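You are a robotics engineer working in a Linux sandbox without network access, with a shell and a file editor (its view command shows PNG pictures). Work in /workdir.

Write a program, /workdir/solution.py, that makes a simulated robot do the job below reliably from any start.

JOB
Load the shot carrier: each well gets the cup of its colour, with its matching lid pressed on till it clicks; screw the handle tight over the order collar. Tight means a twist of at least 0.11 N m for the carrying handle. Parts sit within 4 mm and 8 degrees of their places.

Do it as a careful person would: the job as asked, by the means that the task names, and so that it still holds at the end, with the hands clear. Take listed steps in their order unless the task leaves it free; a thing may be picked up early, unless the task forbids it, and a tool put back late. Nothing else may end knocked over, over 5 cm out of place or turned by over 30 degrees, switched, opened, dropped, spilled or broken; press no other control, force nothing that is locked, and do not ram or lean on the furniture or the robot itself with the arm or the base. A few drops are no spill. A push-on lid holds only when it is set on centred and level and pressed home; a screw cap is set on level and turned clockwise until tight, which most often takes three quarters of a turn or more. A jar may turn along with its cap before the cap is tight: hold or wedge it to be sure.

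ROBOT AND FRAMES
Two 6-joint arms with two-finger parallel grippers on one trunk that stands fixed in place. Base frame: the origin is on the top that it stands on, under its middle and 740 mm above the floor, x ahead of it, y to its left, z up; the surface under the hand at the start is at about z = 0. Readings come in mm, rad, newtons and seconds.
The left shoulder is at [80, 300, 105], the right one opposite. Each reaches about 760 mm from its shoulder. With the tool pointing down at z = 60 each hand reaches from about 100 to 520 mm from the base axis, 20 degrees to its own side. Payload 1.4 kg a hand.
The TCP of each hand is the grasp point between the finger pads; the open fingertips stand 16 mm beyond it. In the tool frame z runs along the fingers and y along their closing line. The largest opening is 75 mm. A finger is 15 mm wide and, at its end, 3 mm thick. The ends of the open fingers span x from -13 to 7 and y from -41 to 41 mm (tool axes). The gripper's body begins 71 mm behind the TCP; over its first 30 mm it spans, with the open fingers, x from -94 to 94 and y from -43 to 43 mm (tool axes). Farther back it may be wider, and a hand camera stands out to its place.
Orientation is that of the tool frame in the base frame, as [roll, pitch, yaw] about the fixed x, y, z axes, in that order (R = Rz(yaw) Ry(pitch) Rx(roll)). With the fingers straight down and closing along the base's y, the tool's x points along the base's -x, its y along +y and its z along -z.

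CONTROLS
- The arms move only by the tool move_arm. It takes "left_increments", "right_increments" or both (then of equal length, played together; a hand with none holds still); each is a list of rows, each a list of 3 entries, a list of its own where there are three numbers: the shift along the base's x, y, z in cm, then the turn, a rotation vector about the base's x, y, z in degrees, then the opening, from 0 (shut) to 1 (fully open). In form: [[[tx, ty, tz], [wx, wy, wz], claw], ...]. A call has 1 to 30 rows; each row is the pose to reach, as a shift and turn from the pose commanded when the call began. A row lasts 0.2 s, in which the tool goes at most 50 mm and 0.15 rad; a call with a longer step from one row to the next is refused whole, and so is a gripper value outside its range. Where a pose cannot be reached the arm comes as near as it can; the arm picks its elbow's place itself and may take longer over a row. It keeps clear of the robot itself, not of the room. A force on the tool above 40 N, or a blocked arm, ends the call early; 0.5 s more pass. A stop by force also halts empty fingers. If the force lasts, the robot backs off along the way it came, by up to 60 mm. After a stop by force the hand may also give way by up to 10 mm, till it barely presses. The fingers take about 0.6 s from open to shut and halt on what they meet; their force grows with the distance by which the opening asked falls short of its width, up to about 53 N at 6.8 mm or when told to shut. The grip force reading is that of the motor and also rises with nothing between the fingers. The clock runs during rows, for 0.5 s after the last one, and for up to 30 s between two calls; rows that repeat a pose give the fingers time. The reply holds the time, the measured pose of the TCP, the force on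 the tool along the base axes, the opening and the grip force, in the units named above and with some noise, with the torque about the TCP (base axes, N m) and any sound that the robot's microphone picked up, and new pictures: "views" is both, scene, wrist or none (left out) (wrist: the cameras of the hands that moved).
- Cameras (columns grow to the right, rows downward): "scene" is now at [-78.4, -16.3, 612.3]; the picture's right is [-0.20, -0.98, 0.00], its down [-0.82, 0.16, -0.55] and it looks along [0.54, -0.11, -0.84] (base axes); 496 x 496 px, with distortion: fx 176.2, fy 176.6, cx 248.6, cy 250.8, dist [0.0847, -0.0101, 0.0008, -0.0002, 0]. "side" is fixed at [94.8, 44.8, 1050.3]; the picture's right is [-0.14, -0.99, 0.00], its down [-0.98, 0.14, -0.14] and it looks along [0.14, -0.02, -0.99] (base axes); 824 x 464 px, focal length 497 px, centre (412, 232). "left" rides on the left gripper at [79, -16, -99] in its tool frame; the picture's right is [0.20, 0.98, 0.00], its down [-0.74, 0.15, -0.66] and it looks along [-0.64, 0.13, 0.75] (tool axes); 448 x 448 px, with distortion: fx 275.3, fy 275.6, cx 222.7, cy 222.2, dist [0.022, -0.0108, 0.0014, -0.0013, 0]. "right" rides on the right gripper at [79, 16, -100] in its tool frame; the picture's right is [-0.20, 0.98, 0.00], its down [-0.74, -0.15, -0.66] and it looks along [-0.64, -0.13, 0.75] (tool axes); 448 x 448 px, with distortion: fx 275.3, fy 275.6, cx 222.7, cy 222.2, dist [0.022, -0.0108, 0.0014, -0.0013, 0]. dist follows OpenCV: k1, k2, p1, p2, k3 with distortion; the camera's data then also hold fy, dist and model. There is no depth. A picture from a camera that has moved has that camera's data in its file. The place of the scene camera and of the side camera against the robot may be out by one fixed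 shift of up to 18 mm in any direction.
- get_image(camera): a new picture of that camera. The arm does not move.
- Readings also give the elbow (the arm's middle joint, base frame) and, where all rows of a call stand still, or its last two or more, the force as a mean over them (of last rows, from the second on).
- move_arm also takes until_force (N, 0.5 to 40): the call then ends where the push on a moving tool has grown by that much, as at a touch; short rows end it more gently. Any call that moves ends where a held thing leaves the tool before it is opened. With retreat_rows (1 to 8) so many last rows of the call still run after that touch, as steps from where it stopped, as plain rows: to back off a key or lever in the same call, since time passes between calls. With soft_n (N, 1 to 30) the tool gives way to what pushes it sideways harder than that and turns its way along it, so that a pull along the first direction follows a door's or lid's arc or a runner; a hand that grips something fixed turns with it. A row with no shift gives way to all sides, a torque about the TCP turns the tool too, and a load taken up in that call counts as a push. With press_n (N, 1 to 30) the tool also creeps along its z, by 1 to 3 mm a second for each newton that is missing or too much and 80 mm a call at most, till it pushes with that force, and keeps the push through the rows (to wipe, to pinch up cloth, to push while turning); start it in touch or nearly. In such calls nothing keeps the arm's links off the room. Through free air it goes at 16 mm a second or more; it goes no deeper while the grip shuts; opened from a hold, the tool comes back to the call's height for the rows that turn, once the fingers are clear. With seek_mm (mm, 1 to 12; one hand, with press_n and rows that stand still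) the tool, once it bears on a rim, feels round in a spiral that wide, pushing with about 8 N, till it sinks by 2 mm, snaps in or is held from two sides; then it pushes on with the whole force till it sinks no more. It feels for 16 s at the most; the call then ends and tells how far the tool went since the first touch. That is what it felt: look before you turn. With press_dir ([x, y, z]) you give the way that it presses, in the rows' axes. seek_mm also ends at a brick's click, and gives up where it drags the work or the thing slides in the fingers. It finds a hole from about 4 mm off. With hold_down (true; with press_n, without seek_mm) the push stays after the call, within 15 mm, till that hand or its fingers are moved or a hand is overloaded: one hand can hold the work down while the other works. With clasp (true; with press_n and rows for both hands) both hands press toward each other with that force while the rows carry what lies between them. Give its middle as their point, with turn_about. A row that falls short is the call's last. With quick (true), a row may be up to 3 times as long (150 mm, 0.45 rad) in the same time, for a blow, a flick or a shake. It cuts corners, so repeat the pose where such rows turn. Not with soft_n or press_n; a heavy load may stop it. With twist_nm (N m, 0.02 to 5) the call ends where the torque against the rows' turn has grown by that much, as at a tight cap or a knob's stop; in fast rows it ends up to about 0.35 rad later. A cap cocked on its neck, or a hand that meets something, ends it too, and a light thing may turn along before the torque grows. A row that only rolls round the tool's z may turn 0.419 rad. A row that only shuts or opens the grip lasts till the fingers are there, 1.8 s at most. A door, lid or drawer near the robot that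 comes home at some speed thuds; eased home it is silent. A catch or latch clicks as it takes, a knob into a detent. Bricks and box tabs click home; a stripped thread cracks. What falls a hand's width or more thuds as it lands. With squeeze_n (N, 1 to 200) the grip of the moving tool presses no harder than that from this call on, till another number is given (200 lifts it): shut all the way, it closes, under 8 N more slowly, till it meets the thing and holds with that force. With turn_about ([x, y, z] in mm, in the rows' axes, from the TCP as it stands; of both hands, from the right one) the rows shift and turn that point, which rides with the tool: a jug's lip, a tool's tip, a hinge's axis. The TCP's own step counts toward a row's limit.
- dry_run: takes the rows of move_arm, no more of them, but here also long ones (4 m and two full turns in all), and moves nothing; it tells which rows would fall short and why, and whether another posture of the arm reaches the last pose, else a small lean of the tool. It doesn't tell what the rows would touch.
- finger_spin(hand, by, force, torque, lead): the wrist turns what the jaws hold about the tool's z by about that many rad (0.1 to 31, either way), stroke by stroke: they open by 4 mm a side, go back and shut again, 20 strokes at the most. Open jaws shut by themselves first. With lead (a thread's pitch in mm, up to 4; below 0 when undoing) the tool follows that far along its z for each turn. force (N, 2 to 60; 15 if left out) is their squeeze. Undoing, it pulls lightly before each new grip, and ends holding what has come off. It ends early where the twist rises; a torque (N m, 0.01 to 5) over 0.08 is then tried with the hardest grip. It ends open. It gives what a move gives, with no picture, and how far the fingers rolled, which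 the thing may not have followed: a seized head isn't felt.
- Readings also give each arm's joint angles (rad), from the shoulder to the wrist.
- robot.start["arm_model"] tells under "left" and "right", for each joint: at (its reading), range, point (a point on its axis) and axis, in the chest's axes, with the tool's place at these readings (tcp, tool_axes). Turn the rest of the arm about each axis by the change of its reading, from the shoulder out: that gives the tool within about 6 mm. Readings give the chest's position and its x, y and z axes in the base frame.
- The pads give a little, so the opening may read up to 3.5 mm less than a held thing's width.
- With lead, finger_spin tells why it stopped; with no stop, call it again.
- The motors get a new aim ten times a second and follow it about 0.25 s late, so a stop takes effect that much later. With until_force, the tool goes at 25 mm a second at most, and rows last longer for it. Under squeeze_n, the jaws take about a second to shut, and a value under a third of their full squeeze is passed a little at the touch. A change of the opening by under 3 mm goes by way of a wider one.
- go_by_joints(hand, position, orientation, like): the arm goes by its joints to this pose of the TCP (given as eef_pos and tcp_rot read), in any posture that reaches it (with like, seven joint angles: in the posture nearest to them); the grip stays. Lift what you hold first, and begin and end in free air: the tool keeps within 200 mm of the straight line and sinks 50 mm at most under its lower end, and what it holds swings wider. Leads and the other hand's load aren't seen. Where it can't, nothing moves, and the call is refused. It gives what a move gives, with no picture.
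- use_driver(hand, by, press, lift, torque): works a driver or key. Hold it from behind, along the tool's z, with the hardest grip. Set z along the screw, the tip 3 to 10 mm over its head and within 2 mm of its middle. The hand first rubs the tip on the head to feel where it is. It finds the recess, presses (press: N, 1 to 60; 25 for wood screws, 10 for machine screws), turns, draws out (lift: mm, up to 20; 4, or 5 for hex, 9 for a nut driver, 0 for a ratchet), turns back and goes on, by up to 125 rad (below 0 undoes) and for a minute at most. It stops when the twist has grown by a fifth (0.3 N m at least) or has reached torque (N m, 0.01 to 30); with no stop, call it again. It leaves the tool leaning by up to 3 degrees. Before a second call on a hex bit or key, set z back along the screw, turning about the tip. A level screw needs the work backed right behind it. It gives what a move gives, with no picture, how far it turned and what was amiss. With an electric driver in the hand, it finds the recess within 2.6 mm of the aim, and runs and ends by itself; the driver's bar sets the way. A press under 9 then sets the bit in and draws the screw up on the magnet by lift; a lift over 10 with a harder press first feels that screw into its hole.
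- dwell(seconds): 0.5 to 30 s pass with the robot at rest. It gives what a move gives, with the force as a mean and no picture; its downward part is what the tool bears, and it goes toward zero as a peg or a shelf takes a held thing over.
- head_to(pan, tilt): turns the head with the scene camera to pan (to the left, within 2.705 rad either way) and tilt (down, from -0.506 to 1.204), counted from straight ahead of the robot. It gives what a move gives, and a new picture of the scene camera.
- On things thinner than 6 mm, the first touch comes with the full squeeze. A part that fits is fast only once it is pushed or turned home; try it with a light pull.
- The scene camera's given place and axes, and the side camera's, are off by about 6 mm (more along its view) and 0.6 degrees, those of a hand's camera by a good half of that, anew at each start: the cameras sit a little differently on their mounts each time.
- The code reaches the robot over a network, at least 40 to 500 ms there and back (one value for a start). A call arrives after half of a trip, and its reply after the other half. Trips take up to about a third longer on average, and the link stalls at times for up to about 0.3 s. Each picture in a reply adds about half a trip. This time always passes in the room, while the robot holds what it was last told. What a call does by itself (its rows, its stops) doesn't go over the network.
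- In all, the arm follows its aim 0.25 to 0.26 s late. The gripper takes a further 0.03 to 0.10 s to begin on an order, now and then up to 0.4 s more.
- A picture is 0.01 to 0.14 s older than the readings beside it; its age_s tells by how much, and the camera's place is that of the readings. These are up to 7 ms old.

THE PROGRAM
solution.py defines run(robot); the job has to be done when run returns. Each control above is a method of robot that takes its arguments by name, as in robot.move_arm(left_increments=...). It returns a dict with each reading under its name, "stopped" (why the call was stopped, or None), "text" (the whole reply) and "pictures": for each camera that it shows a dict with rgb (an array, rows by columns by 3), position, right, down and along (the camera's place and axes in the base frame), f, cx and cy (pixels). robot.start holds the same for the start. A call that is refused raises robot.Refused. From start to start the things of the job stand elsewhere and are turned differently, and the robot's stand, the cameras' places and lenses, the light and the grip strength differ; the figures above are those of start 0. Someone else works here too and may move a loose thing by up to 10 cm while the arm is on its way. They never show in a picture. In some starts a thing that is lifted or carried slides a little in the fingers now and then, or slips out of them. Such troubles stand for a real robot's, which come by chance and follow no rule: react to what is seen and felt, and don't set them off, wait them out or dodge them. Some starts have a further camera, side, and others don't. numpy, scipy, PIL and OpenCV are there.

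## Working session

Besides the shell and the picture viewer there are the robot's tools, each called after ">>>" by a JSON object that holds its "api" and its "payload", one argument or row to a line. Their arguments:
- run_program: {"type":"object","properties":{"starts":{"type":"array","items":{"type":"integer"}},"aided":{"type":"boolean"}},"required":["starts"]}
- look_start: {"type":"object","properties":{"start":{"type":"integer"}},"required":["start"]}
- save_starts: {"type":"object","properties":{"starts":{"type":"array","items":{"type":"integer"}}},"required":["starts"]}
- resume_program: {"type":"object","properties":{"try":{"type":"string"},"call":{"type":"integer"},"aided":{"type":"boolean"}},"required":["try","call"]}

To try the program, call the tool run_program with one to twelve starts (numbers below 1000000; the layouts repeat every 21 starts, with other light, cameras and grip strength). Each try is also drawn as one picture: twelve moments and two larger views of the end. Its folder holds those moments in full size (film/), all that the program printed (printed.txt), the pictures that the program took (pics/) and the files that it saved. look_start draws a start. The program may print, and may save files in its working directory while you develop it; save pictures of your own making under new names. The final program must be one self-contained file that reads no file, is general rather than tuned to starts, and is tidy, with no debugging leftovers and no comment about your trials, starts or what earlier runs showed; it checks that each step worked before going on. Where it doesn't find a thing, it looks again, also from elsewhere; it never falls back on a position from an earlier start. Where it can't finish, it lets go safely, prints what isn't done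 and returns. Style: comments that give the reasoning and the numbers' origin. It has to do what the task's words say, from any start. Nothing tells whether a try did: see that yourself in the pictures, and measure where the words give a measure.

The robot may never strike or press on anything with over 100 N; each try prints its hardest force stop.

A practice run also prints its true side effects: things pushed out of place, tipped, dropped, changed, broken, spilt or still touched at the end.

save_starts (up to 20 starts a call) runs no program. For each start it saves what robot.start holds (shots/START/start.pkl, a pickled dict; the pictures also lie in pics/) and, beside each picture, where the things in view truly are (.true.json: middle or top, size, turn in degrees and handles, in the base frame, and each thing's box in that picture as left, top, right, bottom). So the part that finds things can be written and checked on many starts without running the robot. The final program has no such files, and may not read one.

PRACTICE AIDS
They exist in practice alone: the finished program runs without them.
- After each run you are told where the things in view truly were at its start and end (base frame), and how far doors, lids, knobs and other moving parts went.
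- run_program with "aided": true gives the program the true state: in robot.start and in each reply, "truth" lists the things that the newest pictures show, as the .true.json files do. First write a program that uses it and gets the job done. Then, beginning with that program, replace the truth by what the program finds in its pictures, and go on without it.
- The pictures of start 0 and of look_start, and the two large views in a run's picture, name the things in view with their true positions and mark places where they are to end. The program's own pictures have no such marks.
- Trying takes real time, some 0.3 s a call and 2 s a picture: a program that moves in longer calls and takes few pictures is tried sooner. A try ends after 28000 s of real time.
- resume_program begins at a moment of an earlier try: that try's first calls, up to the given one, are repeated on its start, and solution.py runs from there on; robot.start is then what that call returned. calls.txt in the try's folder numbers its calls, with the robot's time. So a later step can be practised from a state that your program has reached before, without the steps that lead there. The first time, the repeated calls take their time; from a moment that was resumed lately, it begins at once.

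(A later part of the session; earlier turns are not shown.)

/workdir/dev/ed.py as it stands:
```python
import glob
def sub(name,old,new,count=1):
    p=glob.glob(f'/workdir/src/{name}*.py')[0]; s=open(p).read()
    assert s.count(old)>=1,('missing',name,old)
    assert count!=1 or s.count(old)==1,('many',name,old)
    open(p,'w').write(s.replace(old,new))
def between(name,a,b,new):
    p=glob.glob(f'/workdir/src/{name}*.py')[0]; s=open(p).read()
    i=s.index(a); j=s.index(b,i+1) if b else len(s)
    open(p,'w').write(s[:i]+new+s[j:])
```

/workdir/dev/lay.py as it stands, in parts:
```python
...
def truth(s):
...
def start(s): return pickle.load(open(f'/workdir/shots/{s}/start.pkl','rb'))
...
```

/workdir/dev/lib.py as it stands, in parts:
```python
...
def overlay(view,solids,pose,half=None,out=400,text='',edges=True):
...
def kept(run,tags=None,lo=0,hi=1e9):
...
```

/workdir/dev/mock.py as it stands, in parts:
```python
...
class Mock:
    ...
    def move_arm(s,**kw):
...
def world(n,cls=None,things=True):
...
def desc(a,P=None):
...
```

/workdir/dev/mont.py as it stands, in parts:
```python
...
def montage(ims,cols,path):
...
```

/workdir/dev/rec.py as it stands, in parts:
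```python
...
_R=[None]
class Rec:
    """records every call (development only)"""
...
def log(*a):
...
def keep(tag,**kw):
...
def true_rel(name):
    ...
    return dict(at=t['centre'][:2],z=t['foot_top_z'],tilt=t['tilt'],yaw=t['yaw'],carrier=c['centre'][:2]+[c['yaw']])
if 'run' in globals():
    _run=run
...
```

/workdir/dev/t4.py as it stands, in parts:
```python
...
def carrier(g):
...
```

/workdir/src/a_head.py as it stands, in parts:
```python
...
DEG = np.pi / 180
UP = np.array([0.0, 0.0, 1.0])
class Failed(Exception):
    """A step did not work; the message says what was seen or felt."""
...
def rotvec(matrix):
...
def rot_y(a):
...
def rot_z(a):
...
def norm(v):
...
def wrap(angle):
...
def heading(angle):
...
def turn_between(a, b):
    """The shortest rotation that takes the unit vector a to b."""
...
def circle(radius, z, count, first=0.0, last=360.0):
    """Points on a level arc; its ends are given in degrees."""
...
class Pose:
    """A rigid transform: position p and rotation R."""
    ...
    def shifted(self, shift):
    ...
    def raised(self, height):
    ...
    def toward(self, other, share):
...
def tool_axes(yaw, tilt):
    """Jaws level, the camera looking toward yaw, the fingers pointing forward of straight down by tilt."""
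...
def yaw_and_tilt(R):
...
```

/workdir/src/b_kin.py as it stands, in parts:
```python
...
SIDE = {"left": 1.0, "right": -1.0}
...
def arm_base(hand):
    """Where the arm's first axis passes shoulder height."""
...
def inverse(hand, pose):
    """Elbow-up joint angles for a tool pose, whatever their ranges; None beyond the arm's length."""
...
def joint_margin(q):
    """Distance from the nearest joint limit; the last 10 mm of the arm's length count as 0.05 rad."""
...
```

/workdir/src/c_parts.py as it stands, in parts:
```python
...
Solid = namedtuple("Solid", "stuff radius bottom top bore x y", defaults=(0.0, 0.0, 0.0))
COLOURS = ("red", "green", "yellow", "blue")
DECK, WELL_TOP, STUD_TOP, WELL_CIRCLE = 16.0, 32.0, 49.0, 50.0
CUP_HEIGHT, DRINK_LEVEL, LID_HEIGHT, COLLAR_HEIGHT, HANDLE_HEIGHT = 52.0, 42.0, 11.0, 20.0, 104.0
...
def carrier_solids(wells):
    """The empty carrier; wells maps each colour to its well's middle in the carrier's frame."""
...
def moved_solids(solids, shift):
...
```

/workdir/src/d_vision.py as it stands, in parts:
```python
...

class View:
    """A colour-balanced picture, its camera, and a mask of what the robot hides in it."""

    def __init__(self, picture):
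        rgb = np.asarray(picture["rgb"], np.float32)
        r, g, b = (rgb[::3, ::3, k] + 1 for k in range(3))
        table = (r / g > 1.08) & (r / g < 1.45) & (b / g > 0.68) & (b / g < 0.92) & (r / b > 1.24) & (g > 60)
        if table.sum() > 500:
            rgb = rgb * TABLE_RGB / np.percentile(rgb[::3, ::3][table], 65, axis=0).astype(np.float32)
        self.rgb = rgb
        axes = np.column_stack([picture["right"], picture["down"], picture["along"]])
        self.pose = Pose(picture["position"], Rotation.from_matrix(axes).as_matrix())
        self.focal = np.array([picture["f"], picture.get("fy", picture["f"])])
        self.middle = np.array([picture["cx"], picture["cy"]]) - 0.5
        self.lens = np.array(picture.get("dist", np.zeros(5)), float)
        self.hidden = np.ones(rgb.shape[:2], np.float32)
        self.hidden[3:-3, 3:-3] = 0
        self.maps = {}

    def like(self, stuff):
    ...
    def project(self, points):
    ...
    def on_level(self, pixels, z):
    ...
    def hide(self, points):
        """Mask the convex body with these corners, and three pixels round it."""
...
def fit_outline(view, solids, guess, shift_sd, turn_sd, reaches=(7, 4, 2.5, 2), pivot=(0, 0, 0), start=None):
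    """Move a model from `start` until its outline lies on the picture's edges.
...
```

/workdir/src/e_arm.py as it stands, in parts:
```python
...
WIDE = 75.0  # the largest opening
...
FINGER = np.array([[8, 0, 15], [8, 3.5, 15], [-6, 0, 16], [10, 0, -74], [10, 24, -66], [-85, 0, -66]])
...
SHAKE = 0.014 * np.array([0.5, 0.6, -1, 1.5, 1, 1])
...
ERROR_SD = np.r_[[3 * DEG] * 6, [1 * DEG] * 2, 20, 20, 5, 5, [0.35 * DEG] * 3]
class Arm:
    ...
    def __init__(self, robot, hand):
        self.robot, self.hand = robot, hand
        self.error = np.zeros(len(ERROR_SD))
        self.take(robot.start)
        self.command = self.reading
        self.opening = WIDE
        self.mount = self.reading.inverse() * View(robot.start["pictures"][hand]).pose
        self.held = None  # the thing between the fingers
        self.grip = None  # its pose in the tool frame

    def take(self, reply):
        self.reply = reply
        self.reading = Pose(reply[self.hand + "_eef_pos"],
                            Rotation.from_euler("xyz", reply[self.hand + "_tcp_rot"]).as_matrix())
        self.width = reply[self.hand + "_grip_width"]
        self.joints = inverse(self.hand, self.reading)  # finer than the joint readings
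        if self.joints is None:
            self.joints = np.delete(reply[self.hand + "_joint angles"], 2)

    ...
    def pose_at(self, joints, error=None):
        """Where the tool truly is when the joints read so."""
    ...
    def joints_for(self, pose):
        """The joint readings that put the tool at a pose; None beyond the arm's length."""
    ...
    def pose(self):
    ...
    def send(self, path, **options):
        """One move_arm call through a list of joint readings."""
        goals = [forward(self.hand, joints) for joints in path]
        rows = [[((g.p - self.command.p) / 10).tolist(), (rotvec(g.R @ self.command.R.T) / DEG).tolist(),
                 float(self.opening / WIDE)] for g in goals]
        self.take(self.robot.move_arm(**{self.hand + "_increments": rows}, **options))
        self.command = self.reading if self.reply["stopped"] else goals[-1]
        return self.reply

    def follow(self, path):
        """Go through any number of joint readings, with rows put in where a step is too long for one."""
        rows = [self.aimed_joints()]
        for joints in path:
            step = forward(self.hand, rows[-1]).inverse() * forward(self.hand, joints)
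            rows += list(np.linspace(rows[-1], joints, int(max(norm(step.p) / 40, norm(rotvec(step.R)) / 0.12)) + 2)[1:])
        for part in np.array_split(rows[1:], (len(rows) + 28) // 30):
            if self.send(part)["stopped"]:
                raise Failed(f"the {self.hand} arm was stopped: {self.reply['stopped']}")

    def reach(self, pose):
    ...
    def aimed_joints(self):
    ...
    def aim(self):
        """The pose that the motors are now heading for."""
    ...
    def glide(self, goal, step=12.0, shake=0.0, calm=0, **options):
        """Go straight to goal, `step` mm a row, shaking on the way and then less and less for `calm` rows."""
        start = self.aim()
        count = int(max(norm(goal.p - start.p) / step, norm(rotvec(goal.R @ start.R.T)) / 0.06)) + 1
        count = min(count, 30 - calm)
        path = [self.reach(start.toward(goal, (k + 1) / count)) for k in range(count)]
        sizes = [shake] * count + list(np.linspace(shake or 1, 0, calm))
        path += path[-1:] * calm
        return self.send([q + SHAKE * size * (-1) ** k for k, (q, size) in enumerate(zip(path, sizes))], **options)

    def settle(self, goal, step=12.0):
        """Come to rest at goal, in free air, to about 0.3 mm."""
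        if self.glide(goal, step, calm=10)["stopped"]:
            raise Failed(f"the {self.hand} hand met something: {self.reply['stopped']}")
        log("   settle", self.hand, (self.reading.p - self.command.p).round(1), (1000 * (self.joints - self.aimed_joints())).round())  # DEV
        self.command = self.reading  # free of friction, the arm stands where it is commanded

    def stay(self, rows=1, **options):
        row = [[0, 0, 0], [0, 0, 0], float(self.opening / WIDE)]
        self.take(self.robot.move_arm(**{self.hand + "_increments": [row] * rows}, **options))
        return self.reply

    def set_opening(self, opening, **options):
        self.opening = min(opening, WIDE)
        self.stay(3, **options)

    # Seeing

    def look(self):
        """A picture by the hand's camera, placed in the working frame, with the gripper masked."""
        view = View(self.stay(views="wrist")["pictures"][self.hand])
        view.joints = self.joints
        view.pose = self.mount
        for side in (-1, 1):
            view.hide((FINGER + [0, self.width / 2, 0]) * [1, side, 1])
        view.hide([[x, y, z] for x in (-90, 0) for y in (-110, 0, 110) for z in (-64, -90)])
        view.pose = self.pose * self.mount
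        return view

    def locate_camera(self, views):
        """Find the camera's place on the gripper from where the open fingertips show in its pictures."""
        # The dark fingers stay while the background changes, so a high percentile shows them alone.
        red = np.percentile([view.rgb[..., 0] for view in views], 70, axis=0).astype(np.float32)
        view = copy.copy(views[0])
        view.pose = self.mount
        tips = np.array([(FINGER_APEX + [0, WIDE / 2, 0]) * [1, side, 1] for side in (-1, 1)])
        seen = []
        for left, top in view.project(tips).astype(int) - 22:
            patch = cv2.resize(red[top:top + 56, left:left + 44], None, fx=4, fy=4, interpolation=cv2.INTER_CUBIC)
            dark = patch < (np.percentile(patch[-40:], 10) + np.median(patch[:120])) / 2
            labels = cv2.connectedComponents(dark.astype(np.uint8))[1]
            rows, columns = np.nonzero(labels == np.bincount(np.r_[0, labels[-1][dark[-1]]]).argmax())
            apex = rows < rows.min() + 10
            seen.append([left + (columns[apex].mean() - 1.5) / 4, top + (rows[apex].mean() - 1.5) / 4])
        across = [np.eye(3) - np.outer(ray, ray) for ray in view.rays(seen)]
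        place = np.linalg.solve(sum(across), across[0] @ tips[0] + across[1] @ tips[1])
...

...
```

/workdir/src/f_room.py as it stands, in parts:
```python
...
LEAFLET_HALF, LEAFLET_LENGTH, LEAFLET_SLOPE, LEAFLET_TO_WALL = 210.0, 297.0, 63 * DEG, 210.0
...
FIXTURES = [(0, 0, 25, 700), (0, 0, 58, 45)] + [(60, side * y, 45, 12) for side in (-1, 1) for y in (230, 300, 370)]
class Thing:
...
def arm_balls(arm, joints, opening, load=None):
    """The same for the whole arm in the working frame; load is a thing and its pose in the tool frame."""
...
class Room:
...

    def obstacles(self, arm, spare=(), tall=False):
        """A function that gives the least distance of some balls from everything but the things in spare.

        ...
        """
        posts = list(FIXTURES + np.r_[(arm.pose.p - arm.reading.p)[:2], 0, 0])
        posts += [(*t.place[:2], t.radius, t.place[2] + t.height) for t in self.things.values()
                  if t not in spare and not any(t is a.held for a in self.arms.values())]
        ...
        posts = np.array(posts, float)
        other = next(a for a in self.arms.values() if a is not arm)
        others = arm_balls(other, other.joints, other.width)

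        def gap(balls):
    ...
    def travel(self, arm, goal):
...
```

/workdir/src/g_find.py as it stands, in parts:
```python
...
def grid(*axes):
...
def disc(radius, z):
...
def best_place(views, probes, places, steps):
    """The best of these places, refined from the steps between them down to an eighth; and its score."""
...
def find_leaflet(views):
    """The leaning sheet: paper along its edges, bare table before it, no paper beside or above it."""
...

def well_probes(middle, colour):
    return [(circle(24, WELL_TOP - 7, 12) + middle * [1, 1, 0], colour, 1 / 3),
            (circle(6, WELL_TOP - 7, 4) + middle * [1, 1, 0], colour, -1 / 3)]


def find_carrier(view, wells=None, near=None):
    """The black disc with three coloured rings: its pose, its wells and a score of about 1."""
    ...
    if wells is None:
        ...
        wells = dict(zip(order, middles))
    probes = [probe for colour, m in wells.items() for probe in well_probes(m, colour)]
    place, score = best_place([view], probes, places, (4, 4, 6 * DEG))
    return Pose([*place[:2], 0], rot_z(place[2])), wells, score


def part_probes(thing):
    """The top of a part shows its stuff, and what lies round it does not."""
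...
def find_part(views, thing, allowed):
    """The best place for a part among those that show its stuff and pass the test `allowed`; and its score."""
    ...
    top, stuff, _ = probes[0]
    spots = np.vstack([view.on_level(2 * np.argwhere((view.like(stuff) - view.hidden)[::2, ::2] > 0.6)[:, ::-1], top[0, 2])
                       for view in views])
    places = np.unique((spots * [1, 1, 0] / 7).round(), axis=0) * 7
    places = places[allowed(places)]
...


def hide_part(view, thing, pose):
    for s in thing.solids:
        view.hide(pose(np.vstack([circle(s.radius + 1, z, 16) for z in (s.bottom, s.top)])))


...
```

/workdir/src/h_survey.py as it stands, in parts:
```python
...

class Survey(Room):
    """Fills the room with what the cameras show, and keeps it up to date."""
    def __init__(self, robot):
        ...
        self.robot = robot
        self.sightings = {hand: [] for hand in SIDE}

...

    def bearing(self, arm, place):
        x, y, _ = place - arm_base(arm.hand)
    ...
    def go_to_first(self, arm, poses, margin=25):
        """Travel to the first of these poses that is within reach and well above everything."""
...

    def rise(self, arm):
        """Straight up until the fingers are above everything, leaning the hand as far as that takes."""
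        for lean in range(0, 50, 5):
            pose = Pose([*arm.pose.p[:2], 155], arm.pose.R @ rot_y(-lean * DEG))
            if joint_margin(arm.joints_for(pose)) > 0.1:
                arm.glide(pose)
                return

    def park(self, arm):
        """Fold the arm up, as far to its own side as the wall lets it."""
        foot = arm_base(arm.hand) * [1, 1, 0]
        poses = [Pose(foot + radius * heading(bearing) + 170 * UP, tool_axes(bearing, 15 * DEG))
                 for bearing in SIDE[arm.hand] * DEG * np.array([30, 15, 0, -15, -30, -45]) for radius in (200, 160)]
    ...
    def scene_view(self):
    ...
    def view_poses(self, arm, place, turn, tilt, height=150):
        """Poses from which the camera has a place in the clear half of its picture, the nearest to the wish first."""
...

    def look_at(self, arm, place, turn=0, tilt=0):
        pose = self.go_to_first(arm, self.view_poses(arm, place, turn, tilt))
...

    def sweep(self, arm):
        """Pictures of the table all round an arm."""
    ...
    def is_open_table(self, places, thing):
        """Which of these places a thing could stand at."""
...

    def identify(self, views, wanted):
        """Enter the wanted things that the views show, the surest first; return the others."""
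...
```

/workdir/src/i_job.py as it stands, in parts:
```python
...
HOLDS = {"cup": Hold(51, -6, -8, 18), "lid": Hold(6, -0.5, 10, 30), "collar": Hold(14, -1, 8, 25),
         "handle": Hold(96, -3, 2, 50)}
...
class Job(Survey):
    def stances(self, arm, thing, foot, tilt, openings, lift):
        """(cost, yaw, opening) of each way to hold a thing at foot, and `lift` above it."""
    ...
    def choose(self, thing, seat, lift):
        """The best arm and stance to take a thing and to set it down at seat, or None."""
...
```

```bash
cd /workdir/dev; python3 - <<'E'
from lay import truth
import numpy as np
for n in range(21):
    T=truth(n)
    print(n,' '.join(f"{''.join(w[0] for w in k.split() if w!='shot')}({t['centre'][0]:.0f},{t['centre'][1]:.0f})" for k,t in sorted(T.items(),key=lambda kv:kv[0].split()[-1])), 'ly',T['leaflet']['yaw'])
E
```

```text
0 c(400,-102) oc(402,-263) gc(301,46) yc(203,221) rc(218,-145) bc(420,230) ch(248,-291) l(644,41) gl(426,-465) yl(207,45) rl(588,-286) bl(400,-330) ly -91.0
1 c(415,-53) oc(309,-210) gc(600,57) yc(767,37) rc(511,-194) bc(730,-120) ch(87,-160) l(444,-357) gl(255,5) yl(276,154) rl(76,-123) bl(170,-100) ly -180.0
2 c(402,-62) oc(413,-248) gc(183,-126) yc(398,135) rc(336,215) bc(420,230) ch(143,-219) l(630,2) gl(274,133) yl(226,-233) rl(254,-338) bl(400,-330) ly -89.0
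3 c(286,-36) oc(480,-283) gc(149,-158) yc(348,106) rc(184,196) bc(370,280) ch(129,9) l(598,15) gl(423,-110) yl(203,106) rl(300,-191) bl(350,-280) ly -93.0
4 c(439,-59) oc(480,-342) gc(417,92) yc(245,185) rc(254,46) bc(420,180) ch(314,-20) l(658,-87) gl(599,-378) yl(342,-219) rl(256,-97) bl(400,-380) ly -88.0
5 c(409,-107) oc(313,-285) gc(203,260) yc(372,101) rc(279,159) bc(420,230) ch(299,-428) l(660,-72) gl(492,99) yl(268,-162) rl(475,-363) bl(400,-330) ly -92.0
6 c(273,0) oc(484,-222) gc(72,144) yc(226,195) rc(375,190) bc(370,280) ch(443,99) l(608,29) gl(490,-382) yl(267,-191) rl(237,-329) bl(350,-280) ly -92.0
7 c(251,144) oc(348,-33) gc(164,-151) yc(270,-47) rc(451,175) bc(420,280) ch(273,-206) l(658,-16) gl(460,47) yl(236,-304) rl(367,-170) bl(400,-280) ly -91.0
8 c(439,121) oc(332,-88) gc(327,36) yc(320,230) rc(423,347) bc(601,219) ch(51,-136) l(566,-117) gl(230,-84) yl(202,137) rl(110,99) bl(191,-163) ly -138.0
9 c(173,41) oc(488,46) gc(363,114) yc(346,-60) rc(470,191) bc(420,330) ch(430,22) l(659,60) gl(580,-279) yl(438,-58) rl(207,-206) bl(400,-230) ly -90.0
10 c(369,-18) oc(274,-190) gc(290,161) yc(196,89) rc(403,150) bc(420,230) ch(517,-69) l(659,-40) gl(270,-325) yl(365,-207) rl(128,-96) bl(400,-330) ly -90.0
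11 c(342,-152) oc(361,-428) gc(500,-37) yc(152,80) rc(410,22) bc(276,106) ch(535,-171) l(634,88) gl(722,-398) yl(307,-349) rl(420,-398) bl(658,-304) ly -43.0
12 c(325,-108) oc(460,-175) gc(412,89) yc(90,-63) rc(146,157) bc(370,230) ch(252,74) l(609,-40) gl(247,-425) yl(418,-422) rl(135,-180) bl(350,-330) ly -90.0
13 c(389,24) oc(577,-325) gc(357,-234) yc(295,348) rc(210,78) bc(420,230) ch(218,-193) l(649,7) gl(243,-296) yl(162,-11) rl(323,-420) bl(400,-330) ly -88.0
14 c(455,-6) oc(307,-26) gc(217,-61) yc(200,232) rc(202,65) bc(420,280) ch(398,-175) l(659,10) gl(310,168) yl(304,-160) rl(241,-283) bl(400,-280) ly -90.0
15 c(417,11) oc(422,-139) gc(278,195) yc(502,172) rc(274,85) bc(420,330) ch(533,-263) l(666,36) gl(302,-172) yl(148,87) rl(219,-152) bl(400,-230) ly -91.0
16 c(426,-60) oc(427,-215) gc(258,76) yc(302,283) rc(431,84) bc(420,230) ch(201,-62) l(641,-23) gl(280,-47) yl(338,-230) rl(307,-343) bl(400,-330) ly -91.0
17 c(226,-123) oc(410,-126) gc(344,59) yc(274,314) rc(481,80) bc(420,280) ch(490,-341) l(659,10) gl(500,-248) yl(484,-77) rl(313,-355) bl(400,-280) ly -90.0
18 c(395,199) oc(343,72) gc(135,96) yc(219,293) rc(162,375) bc(420,430) ch(395,-231) l(631,125) gl(216,201) yl(597,-171) rl(161,-115) bl(400,-130) ly -84.0
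19 c(417,-34) oc(517,-206) gc(203,267) yc(305,368) rc(495,173) bc(420,330) ch(484,-328) l(655,80) gl(188,125) yl(275,-227) rl(246,-17) bl(400,-230) ly -89.0
20 c(340,-49) oc(182,29) gc(206,273) yc(377,224) rc(506,-78) bc(420,330) ch(488,216) l(659,60) gl(495,-194) yl(319,-212) rl(206,-251) bl(400,-230) ly -90.0
```

```bash
cd /workdir/dev; ls ../out | head -50; ls ../runs/012_start3/film; cat ../runs/012_start3/printed.txt | head -20; ./o 12 "settle" | grep -E "calibration view" | cut -c1-100; ./o 12 "settle" | grep "yellow lid" | cut -c1-150 | head -8
```

```text
a.png
cal.pkl
cal2.pkl
m.png
side0.png
side1.png
side2.png
side3.png
00_0s.png
01_25s.png
02_55s.png
03_98s.png
04_130s.png
05_168s.png
06_216s.png
07_271s.png
08_338s.png
09_472s.png
10_585s.png
11_700s.png
[8 21s] calibration view left 0 12 0.93 539 [-3. -12.7 7.7]
[11 29s] calibration view left 45 0 0.96 561 [2. -0.4 0.4]
[14 36s] calibration view left 50 28 0.91 504 [-1. -1.7 2.6]
[17 44s] calibration view left 0 34 0.96 500 [0.2 1.6 0.4]
[20 53s] calibration view left -50 28 0.93 516 [-0.8 0.7 0.4]
[23 59s] calibration view left -45 0 0.92 541 [-0.1 0.7 -0.2]
[26 67s] calibration view left 0 -8 0.94 570 [-0.6 -0.5 -0.1]
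[38 94s] calibration view right 0 12 0.94 545 [-11.4 -1.9 0. ]
[41 102s] calibration view right 45 0 0.93 545 [0.6 0.1 0.2]
[44 109s] calibration view right 50 28 0.91 489 [1.2 -1.1 -0.3]
[47 118s] calibration view right 0 34 0.90 467 [-1.1 0.2 -0.1]
[50 127s] calibration view right -50 28 0.93 526 [1.6 0.7 0.2]
[53 134s] calibration view right -45 0 0.96 541 [-1.3 0.5 -0.3]
[56 142s] calibration view right 0 -8 0.94 558 [0. -0.3 0.3]
[65 160s] found yellow lid [213. 112. 0.] 1.08
[191 487s] plan yellow lid 18.94 right 15.00 89.60 75.00 73.58
[195 500s] locate yellow lid 0.18 0.00 0 [0. 0. 0.] [213.1 111.6 0. ] {at: [275, 112], z: [0, 11], tilt: 0, yaw: -135
[196 501s] plan yellow lid 18.79 right 15.00 51.99 75.00 73.58
[199 509s] locate yellow lid 1.09 0.97 74 [3.6 1. -0.6] [284.9 117.1 -0.6] {at: [275, 112], z: [0, 11], tilt: 0, yaw: -135
[201 514s] locate yellow lid 1.08 0.99 76 [0. 0. -0.1] [284.9 117.1 -0.8] {at: [275, 112], z: [0, 11], tilt: 0, yaw: -135
[203 518s] locate yellow lid 0.98 0.99 76 [-0.6 0.3 0.5] [284.3 117.4 -0.2] {at: [275, 112], z: [0, 11], tilt: 0, yaw: -135
[207 526s] grip yellow lid 54.50 1.00 50 [0.5 -0.4 -1.4] [-0. 0.7 0. ] {at: [275, 110], z: [33, 45], tilt: 1, yaw: -135
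```

```bash
cd /workdir/dev; cat > t18.py <<'E'
from lib import *
K=kept(12,['survey'])[0]; job=K.job
u,s=np.meshgrid(np.linspace(297,0,600),np.linspace(210,-210,840),indexing='ij')
P=job.leaflet(np.stack([u*np.cos(LEAFLET_SLOPE),s,u*np.sin(LEAFLET_SLOPE)],-1))
ims=[]
for n in (3,6):
    v=View(start(n)['pictures']['scene']); L,_=find_leaflet([v]); P=L(np.stack([u*np.cos(LEAFLET_SLOPE),s,u*np.sin(LEAFLET_SLOPE)],-1)); px=v.project(P).astype(np.float32)
    ims.append(cv2.resize(cv2.remap(v.rgb,px[...,0],px[...,1],cv2.INTER_CUBIC).clip(0,255).astype(np.uint8),(560,400)))
montage(ims,2,'../out/m.png')
E
python3 t18.py
```

```text
(no output)
```

View /workdir/out/m.png

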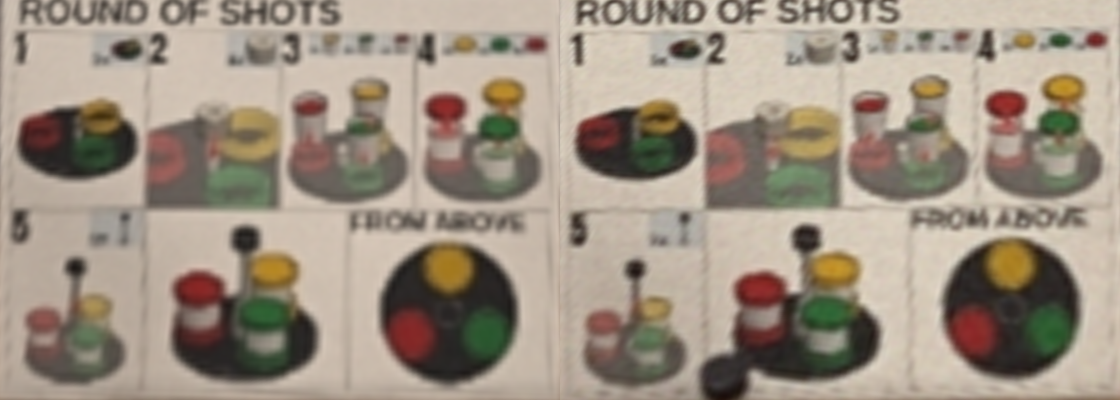

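```bash
cd /workdir/dev; python3 - <<'E'
from ed import *
between('c_','CUP_HEIGHT, DRINK_LEVEL','def carrier_solids','''CUP_HEIGHT, DRINK_LEVEL, LID_HEIGHT, COLLAR_HEIGHT, HANDLE_HEIGHT = 51.7, 42.8, 10.8, 19.6, 104.0
LID_SEAT = 44.0  # a closed lid's skirt ends this far above its cup's foot


def part_solids(kind, colour=None):
    if kind == "cup":
        return [Solid(colour, 22.6, DRINK_LEVEL - 0.05, DRINK_LEVEL), Solid("plain", 20.0, 0, DRINK_LEVEL - 0.05),
                Solid("plain", 23.2, DRINK_LEVEL - 0.05, 50.05, 22.6), Solid("shiny", 25.06, 50.05, CUP_HEIGHT, 23.4)]
    if kind == "lid":
        return [Solid(colour, 27.66, 0, LID_HEIGHT)]
    if kind == "collar":
        return [Solid("shiny", 13.85, 0, COLLAR_HEIGHT, 5.24), Solid("plain", 5.24, 0, COLLAR_HEIGHT - 0.05)]
    if kind == "handle":
        return [Solid("black", 15.8, 89.9, HANDLE_HEIGHT), Solid("shiny", 6.15, 18.3, 89.9), Solid("shiny", 10.5, 0, 18.3)]
    return [Solid("white", 28.0, 0, 5.0), Solid("murky", 4.0, 5.0, 20.0)]


''')
E
cat > t19.py <<'E'
from mock import *
for n in range(21):
    t=time.time(); job=world(n,Job); o=[]
    steps=[("collar", DECK * UP, STUD_TOP - DECK)]+[(c+' cup',w,16) for c,w in job.wells.items()]+[(c+' lid',w+44*UP,9) for c,w in job.wells.items()]+[('handle',36*UP,13)]
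    for name,seat,entry in steps:
        th=job.things[name]; p=job.choose(th,job.carrier(seat),entry+25)
        o.append(f'{p.arm.hand[0]}{p.tilt/DEG:.0f}/{p.cost:.0f}' if p else 'NONE-'+name)
        if name=='handle' and p:
            b=job.bearing(p.arm,job.carrier.p); ys=[(s[1]-b)/DEG for s in job.stances(p.arm,th,job.carrier(seat),p.tilt,[50],5)]; o.append(f'{min(ys):.0f}..{max(ys):.0f}({len(ys)})')
        th.seat=seat; th.place=job.carrier(seat)
    print(n,*o,'%.1fs'%(time.time()-t))
E
python3 t19.py
```

```text
0 r20/29 r30/16 r10/13 r10/13 r15/18 r25/19 r15/18 r15/10 -80..80(17) 2.6s
1 r20/29 NONE-yellow cup r20/13 l40/21 r20/18 l35/26 r15/18 l30/14 -50..50(11) 2.2s
2 r20/27 l25/16 l10/13 r10/13 r15/21 r10/18 r15/18 l35/15 -60..60(13) 2.5s
3 r25/27 l10/13 l10/13 l15/13 l15/18 r15/18 r15/18 l15/10 -80..80(17) 3.1s
4 r20/27 l20/14 r10/13 r25/16 r20/18 r20/18 r35/25 r20/11 -60..60(13) 2.6s
5 r20/27 r20/14 r20/14 l20/14 r15/18 r15/18 l20/19 r15/10 -80..80(17) 2.4s
6 r20/28 l10/13 l10/13 l10/14 r15/18 r15/18 r15/18 l15/10 -90..90(19) 2.7s
7 l20/27 l10/13 l10/13 l15/13 r30/21 r15/18 l15/18 r30/13 -60..60(13) 2.9s
8 l15/27 l10/13 l10/13 l15/13 l15/18 l15/18 l15/18 l30/15 -80..80(17) 3.0s
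9 l0/54 r10/13 l10/13 l10/13 r25/20 r15/18 r20/19 l20/10 -100..100(21) 2.5s
10 r15/27 r15/13 l10/13 l15/13 r15/18 l15/18 r15/18 r30/13 -80..80(17) 2.7s
11 r20/28 r10/13 r15/13 r25/15 r15/18 r15/18 NONE-green lid r25/11 -90..90(19) 2.1s
12 r25/27 r15/15 r15/13 l10/13 r15/18 r15/19 r15/18 r15/10 -100..100(21) 2.9s
13 r25/28 l15/13 l15/13 r15/13 l15/18 r25/19 r20/19 r25/12 -60..60(13) 2.4s
14 r25/27 l15/14 r10/13 r25/15 l25/19 r15/18 r25/20 r30/13 -60..60(13) 2.7s
15 r20/27 l15/13 r10/13 l25/15 l15/18 r15/18 r25/19 r25/12 -60..60(13) 2.7s
16 r15/28 l20/13 r25/16 r20/14 r15/18 r15/18 r20/23 r20/10 -70..70(15) 2.7s
17 r25/27 l20/14 l20/13 l10/13 r15/18 r15/18 r15/18 r15/10 -110..110(23) 2.4s
18 l25/27 l10/14 l5/15 l10/13 r40/26 l15/18 l15/18 r50/26 -30..30(7) 2.5s
19 r25/27 l30/16 l15/13 l15/14 r20/18 l15/18 r15/18 r20/11 -60..60(13) 2.4s
20 l25/27 l20/13 r20/13 l10/14 r15/18 r15/19 r15/18 l20/11 -60..60(13) 2.5s
```

```bash
cd /workdir/dev; cat > t20.py <<'E'
from lib import *
K=kept(sys.argv[1],['grip']); g0={}; ims=[]
for k in K:
    g=g0.setdefault(k.name,k.guess); w=k.name.split(); S=part_solids(w[-1],w[0])
    o=[]
    for mask in (1,0):
        v=copy.copy(k.view)
        if not mask: v.hidden=np.ones_like(v.hidden); v.hidden[3:-3,3:-3]=0
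        f=fit_outline(v,S,g,(2,0.5,2),np.array([1,3,1])*DEG,pivot=HOLDS[w[-1]].height*UP)
        o+=[f'{f.share:.2f} {f.count}',(f.pose.p-g.p).round(1),(rotvec(f.pose.R@g.R.T)/DEG).round(1)]
    print(k.n,k.name,*o[3:])
    if g is k.guess: ims.append(overlay(v,S,f.pose,out=330,text=k.name))
montage(ims,4,'../out/m.png')
E
python3 t20.py 12
```

```text
76 collar 0.86 76 [ 0.4 -0.3 -1. ] [ 0.5 -0.4 -0.2]
80 collar 0.85 75 [ 0.7 -0.2 -1.4] [ 0.4 -0.1 -0.2]
82 collar 0.83 73 [ 0.7 -0.2 -1.4] [ 0.3 -0.1 -0.1]
84 collar 0.89 78 [ 0.7 -0.2 -1.4] [ 0.1 -0.2 -0.1]
101 green cup 0.86 120 [-0.6 -0.4  1.1] [-0.3 -0.   0.1]
104 green cup 0.91 126 [-0.1 -0.3  0.5] [-0.4 -0.   0.1]
106 green cup 0.88 121 [-0.1 -0.2  0.4] [-0.4 -0.1  0.1]
108 green cup 0.87 121 [-0.3 -0.2  0.7] [-0.5 -0.1  0.1]
110 green cup 0.88 122 [-0.3 -0.3  0.6] [-0.4 -0.1  0.1]
127 yellow cup 0.84 119 [-0.3 -0.4  2.6] [ 0.1 -0.5 -0. ]
130 yellow cup 0.76 107 [-0.5 -0.2  2.9] [-0.2 -0.4  0.1]
132 yellow cup 0.86 121 [-0.4 -0.2  2.8] [-0.2 -0.3  0.1]
134 yellow cup 0.81 113 [-0.5 -0.3  2.9] [-0.2 -0.4  0.1]
136 yellow cup 0.82 115 [-0.5 -0.2  2.9] [-0.3 -0.3  0.1]
153 red cup 0.81 114 [-1.6  0.1  1.2] [-0.6 -0.7  0.3]
156 red cup 0.84 116 [-1.8 -0.1  1.4] [-0.4 -0.5  0.2]
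158 red cup 0.88 122 [-1.9 -0.1  1.4] [-0.4 -0.5  0.2]
174 green lid 0.95 72 [ 0.7 -0.3 -1.4] [ 0.  -0.2 -0. ]
178 green lid 0.75 58 [ 0.8 -0.2 -1.1] [ 0.1 -1.2 -0. ]
180 green lid 0.96 73 [ 1.  -0.1 -1.8] [ 0.2  0.5 -0. ]
207 yellow lid 0.92 71 [ 1.2 -0.2 -2.4] [-0.5  0.3  0.1]
210 yellow lid 0.74 57 [ 0.9 -0.3 -1.4] [-0.3 -1.1  0.1]
212 yellow lid 0.96 74 [ 1.  -0.4 -2. ] [-0.5  0.3  0.1]
214 yellow lid 0.95 73 [ 1.1 -0.3 -2.2] [-0.5  0.4  0.1]
236 red lid 0.89 68 [ 1.6 -0.2 -2.5] [-0.2  0.7  0. ]
239 red lid 0.80 61 [ 1.5 -0.2 -2.1] [-0.  -0.3  0. ]
241 red lid 0.89 68 [ 1.8 -0.2 -2.8] [ 0.1  0.9 -0. ]
243 red lid 0.84 64 [ 1.6 -0.2 -2.5] [ 0.1  0.5 -0. ]
265 handle 0.71 103 [ 0.8 -0.1 -0.3] [-0.2 -0.2  0.1]
268 handle 0.87 127 [0.3 0.3 0.2] [-0.5 -0.3  0.1]
270 handle 0.77 112 [ 1.2  0.3 -0.6] [-0.5 -0.1  0.1]
272 handle 0.79 116 [ 0.7  0.2 -0.3] [-0.5 -0.3  0.1]
274 handle 0.80 116 [ 1.1  0.1 -0.5] [-0.3 -0.1  0.1]
```

View /workdir/out/m.png

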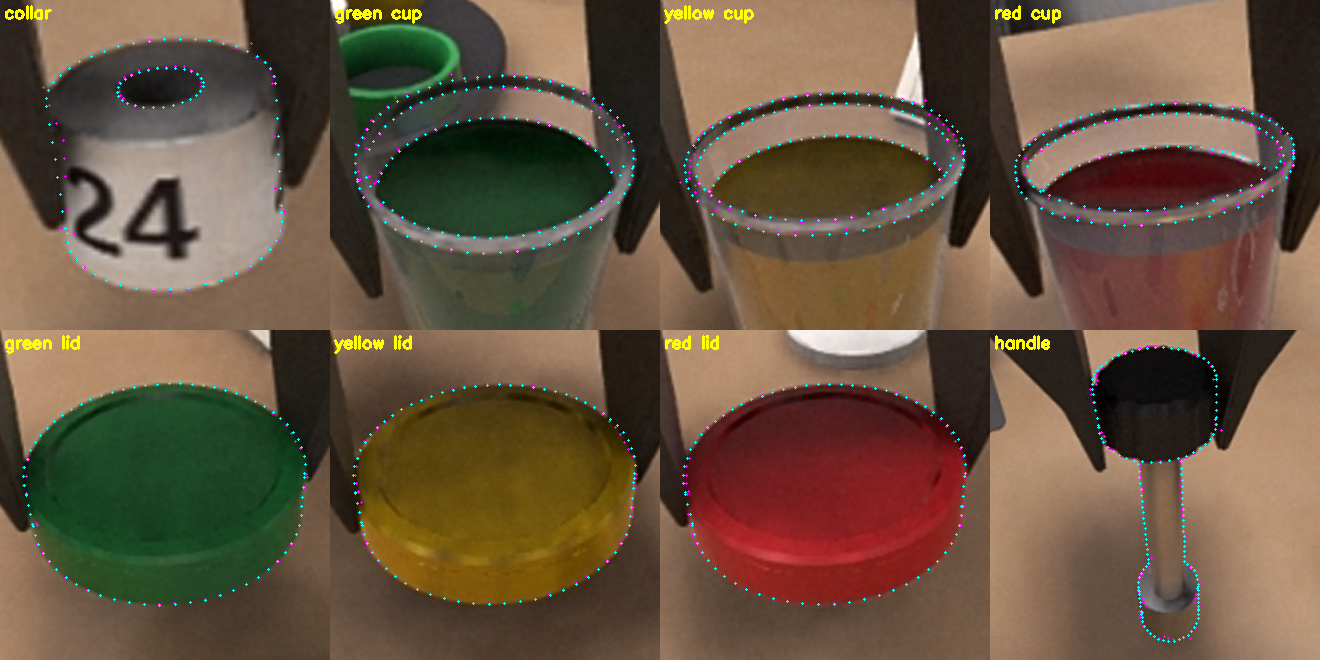

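```bash
cd /workdir/dev; python3 - <<'E'
from ed import *
# ---- arm
sub('e_','''        self.error = np.zeros(len(ERROR_SD))
        self.take(robot.start)''','''        self.error = np.zeros(len(ERROR_SD))
        self.clicks = 0
        self.take(robot.start)''')
sub('e_','''        self.grip = None  # its pose in the tool frame
''','''        self.grasp = self.grip = None  # its pose in the tool frame: when it was taken, and as last seen
''')
sub('e_','''        self.width = reply[self.hand + "_grip_width"]
''','''        self.width = reply[self.hand + "_grip_width"]
        self.clicks += any(sound in str(reply.get("heard")) for sound in ("snap", "click"))
''')
sub('e_','''        self.command = self.reading if self.reply["stopped"] else goals[-1]
        return self.reply
''','''        self.command = self.reading if self.reply["stopped"] else goals[-1]
        if self.reply["stopped"]:
            raise Failed(f"the {self.hand} arm was stopped: {self.reply['stopped']}")
''')
sub('e_','''            if self.send(part)["stopped"]:
                raise Failed(f"the {self.hand} arm was stopped: {self.reply['stopped']}")
''','''            self.send(part)
''')
sub('e_','''        return self.send([q + SHAKE''','''        self.send([q + SHAKE''')
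between('e_','    def settle','    def stay','''    def settle(self, goal):
        """Come to rest at goal, in free air, to about half a millimetre."""
        self.glide(goal, calm=12)
        log("   settle", self.hand, (self.reading.p - self.command.p).round(1), (1000 * (self.joints - self.aimed_joints())).round())  # DEV
        # Free of friction, what is left between command and reading is sag, and a little chance.
        self.command = self.command.toward(self.reading, 0.6 if norm(self.reading.p - self.command.p) < 2 else 1)

''')
between('e_','    def stay','    # Seeing','''    def stay(self, rows=1, **options):
        row = [[0, 0, 0], [0, 0, 0], float(self.opening / WIDE)]
        self.take(self.robot.move_arm(**{self.hand + "_increments": [row] * rows}, **options))
        return self.reply

    def set_opening(self, opening, **options):
        self.opening = min(opening, WIDE)
        self.stay(3, **options)

    def is_holding(self):
        """The pads give up to 3.5 mm, and a cup is 3 mm narrower below its rim."""
        return self.held is not None and -8 < self.width - 2 * self.held.radius < 3

''')
between('e_','    def look(','    def locate_camera','''    def look(self, rows=1):
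        """A picture by the hand's camera, placed in the working frame, with the gripper masked."""
        view = View(self.stay(rows, views="wrist")["pictures"][self.hand])
        view.joints = self.joints
        view.pose = self.mount
        for side in (-1, 1):
            view.hide((FINGER + [0, self.width / 2, 0]) * [1, side, 1])
        view.hide([[x, y, z] for x in (-90, 0) for y in (-110, 0, 110) for z in (-64, -90)])
        view.pose = self.pose * self.mount
        return view

''')
sub('d_','''        self.hidden = np.ones(rgb.shape[:2], np.float32)
        self.hidden[3:-3, 3:-3] = 0
        self.maps = {}
''','''        self.hidden = frame_mask(rgb)
        self.maps = {}

    def unmasked(self, pose):
        """The same picture with nothing hidden, taken from `pose`."""
        view = copy.copy(self)
        view.pose, view.hidden = pose, frame_mask(self.rgb)
        return view
''')
sub('d_','''class View:''','''def frame_mask(image):
    return np.pad(np.zeros(np.subtract(image.shape[:2], 6), np.float32), 3, constant_values=1)


class View:''')
# ---- finding
sub('g_','''def well_probes(middle, colour):
    return [(circle''','''def well_probes(middle, colour, top=None):
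    """An empty well is a ring of its colour; a filled one shows a disc of it, at the height `top`."""
    if top:
        return [(disc(21, top) + middle * [1, 1, 0], colour, 1 / 3)]
    return [(circle''')
sub('g_','def find_carrier(view, wells=None, near=None):','def find_carrier(view, wells=None, near=None, tops=()):')
sub('g_','for probe in well_probes(m, colour)]\n    place','for probe in well_probes(m, colour, dict(tops).get(colour))]\n    place')
sub('g_','''def hide_part(view, thing, pose):
    for s in thing.solids:
        view.hide(pose(np.vstack([circle(s.radius + 1, z, 16) for z in (s.bottom, s.top)])))
''','''def hide_solids(view, solids, pose):
    for s in solids:
        view.hide(pose(np.vstack([circle(s.radius + 1, z, 16) for z in (s.bottom, s.top)]) + [s.x, s.y, 0]))
''')
sub('f_','''        posts = list(FIXTURES + np.r_[(arm.pose.p - arm.reading.p)[:2], 0, 0])
''','''        posts = list(FIXTURES + np.r_[self.origin()[:2], 0, 0])
''')
sub('f_','''    def obstacles(self''','''    def origin(self):
        """The middle of the robot's stand."""
        return np.mean([arm.error[8:11] for arm in self.arms.values()], axis=0) * [1, 1, 0]

    def other(self, arm):
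        return next(a for a in self.arms.values() if a is not arm)

    def loose_things(self):
        return [t for t in self.things.values() if t.seat is None and all(t is not a.held for a in self.arms.values())]

    def loaded_solids(self, but=None):
        """The carrier with what sits on it; a closed cup only hides what is behind it."""
        loaded = [t for t in self.things.values() if t.seat is not None and t is not but]
        closed = [t.colour for t in loaded if t.kind == "lid"]
        return carrier_solids(self.wells) + [s._replace(stuff="plain") if t.kind == "cup" and t.colour in closed else s
                                             for t in loaded for s in moved_solids(t.solids, t.seat)]

    def obstacles(self''')
sub('f_','''        other = next(a for a in self.arms.values() if a is not arm)
        others = arm_balls(other, other.joints, other.width)
''','''        others = arm_balls(self.other(arm), self.other(arm).joints, WIDE)
''')
# ---- survey
between('h_','        self.sightings = {hand','    def bearing','\n')
between('h_','    def look_at','    def sweep','''    def look_at(self, arm, place, turn=0, tilt=0, height=150):
        """A view of a place, or None if the arm cannot get one."""
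        return self.go_to_first(arm, self.view_poses(arm, place, turn, tilt, height)) and arm.look()

    def calibrate(self, arm):
        """Look at the carrier in postures that differ in every joint, and fit the arm's errors to that."""
        views, seen = [], []
        solids = carrier_solids(self.wells)
        for turn, tilt in ((0, 12), (45, 0), (50, 28), (0, 34), (-50, 28), (-45, 0), (0, -8)):
            view = self.look_at(arm, self.carrier.p, turn, tilt)
            if view is None:
                continue
            views.append(view)
            rough = find_carrier(view, self.wells, self.carrier.p)[0]
            fit = fit_outline(view, solids, rough, 30, 5 * DEG, (9, 6, 4, 3, 2, 2))
            log("calibration view", arm.hand, turn, tilt, fit.share, fit.count, (fit.pose.p - self.carrier.p).round(1))  # DEV
            if fit.share > 0.6 and fit.count > 150 and (not seen or norm(fit.pose.p - self.carrier.p) < 25):
                seen.append((view.joints, self.carrier, view.pose.inverse() * fit.pose))
                arm.calibrate(seen)
        if len(seen) < 3:
            return []
        arm.locate_camera(views)
        left_over = arm.calibrate(seen)
        log("calibrated", arm.hand, left_over.round(1), (arm.error / ERROR_SD).round(2))  # DEV
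        for view in views:
            view.pose = arm.pose_at(view.joints) * arm.mount
        return views

''')
between('h_','    def identify',None,'''    def hide_known(self, views, but=None):
        """Mask the carrier and the known things, so that they are not taken for the one that is sought."""
        for view in views:
            hide_solids(view, self.loaded_solids(but), self.carrier)
            for thing in self.loose_things():
                if thing is not but:
                    hide_solids(view, thing.solids, Pose(thing.place))
        return views

    def identify(self, views, wanted):
        """Enter the wanted things that the views show, the surest first; return the scores of all."""
        def search(thing):
            return find_part(views, thing, lambda places: self.is_open_table(places, thing))

        self.hide_known(views)
        found, scores = {t: search(t) for t in wanted}, {}
        while found:
            thing = max(found, key=lambda t: found[t][1])
            thing.place, scores[thing] = found.pop(thing)
            log("found", thing.name, thing.place.round(), round(scores[thing], 2), true_miss(self, thing.name, thing.place))  # DEV
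            if scores[thing] > SEEN:
                self.things[thing.name] = thing
                self.hide_known(views)
                found.update({t: search(t) for t in found if t.colour == thing.colour})
        return scores

    def close_views(self, place):
        """Views of a place and 10 cm round it from three sides, by the nearer arm if it can."""
        views = []
        for arm in sorted(self.arms.values(), key=lambda a: norm(arm_base(a.hand) - place)):
            if len(views) < 2:
                self.park(self.other(arm))
                views += filter(None, [self.look_at(arm, place, turn, 0, 180) for turn in (45, 0, -45)])
        return views

    def wide_views(self):
        views = []
        for arm in self.arms.values():
            self.park(self.other(arm))
            views += self.sweep(arm)
            self.park(arm)
        return views + [self.scene_view()]

    def seek(self, thing):
        """Look for a thing round its last place, then all over the table; only a close look counts."""
        views = []
        for wide in (False, True, False, False):
            views += self.hide_known(self.wide_views() if wide else self.close_views(thing.place), thing)
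            place, score = find_part(views, thing, lambda places: self.is_open_table(places, thing))
            near = norm(place - thing.place) < 120 and not wide
            log("seek", thing.name, wide, len(views), place.round(), score, true_miss(self, thing.name, place))  # DEV
            keep("seek", views=views, job=self, name=thing.name)  # DEV
            if score > SEEN / 2:
                thing.place = place
            if score > SEEN and near:
                self.things[thing.name] = thing
                return
        raise Failed(f"the {thing.name} is nowhere to be seen")

    def strays(self, view, target):
        """The loose things that a view shows near the target, away from where they were."""
        def is_stray(thing):
            def allowed(places):
                moved = norm(places - thing.place)
                return (moved > 25) & (moved < 120) & (norm(places - target.place) < 130) & self.is_open_table(places, thing)
            return find_part([view], thing, allowed)[1] > 0.7

        self.hide_known([view])
        return [t for t in self.loose_things() if t is not target and is_stray(t)]

    def look_round(self):
        for arm in self.arms.values():
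            self.rise(arm)
        scene = self.scene_view()
        self.leaflet, _ = find_leaflet([scene])
        self.carrier, self.wells, _ = find_carrier(scene)
        for arm in self.arms.values():
            self.park(arm)
        self.carrier, self.wells, _ = find_carrier(self.scene_view())
        views = []
        for arm in self.arms.values():
            for _ in range(3):
                own = self.calibrate(arm)
                own = own and own + self.sweep(arm)
                self.park(arm)
                scene = self.scene_view()
                carrier = find_carrier(scene, self.wells)[0]
                if own and norm(carrier.p - self.carrier.p) < 12:
                    break
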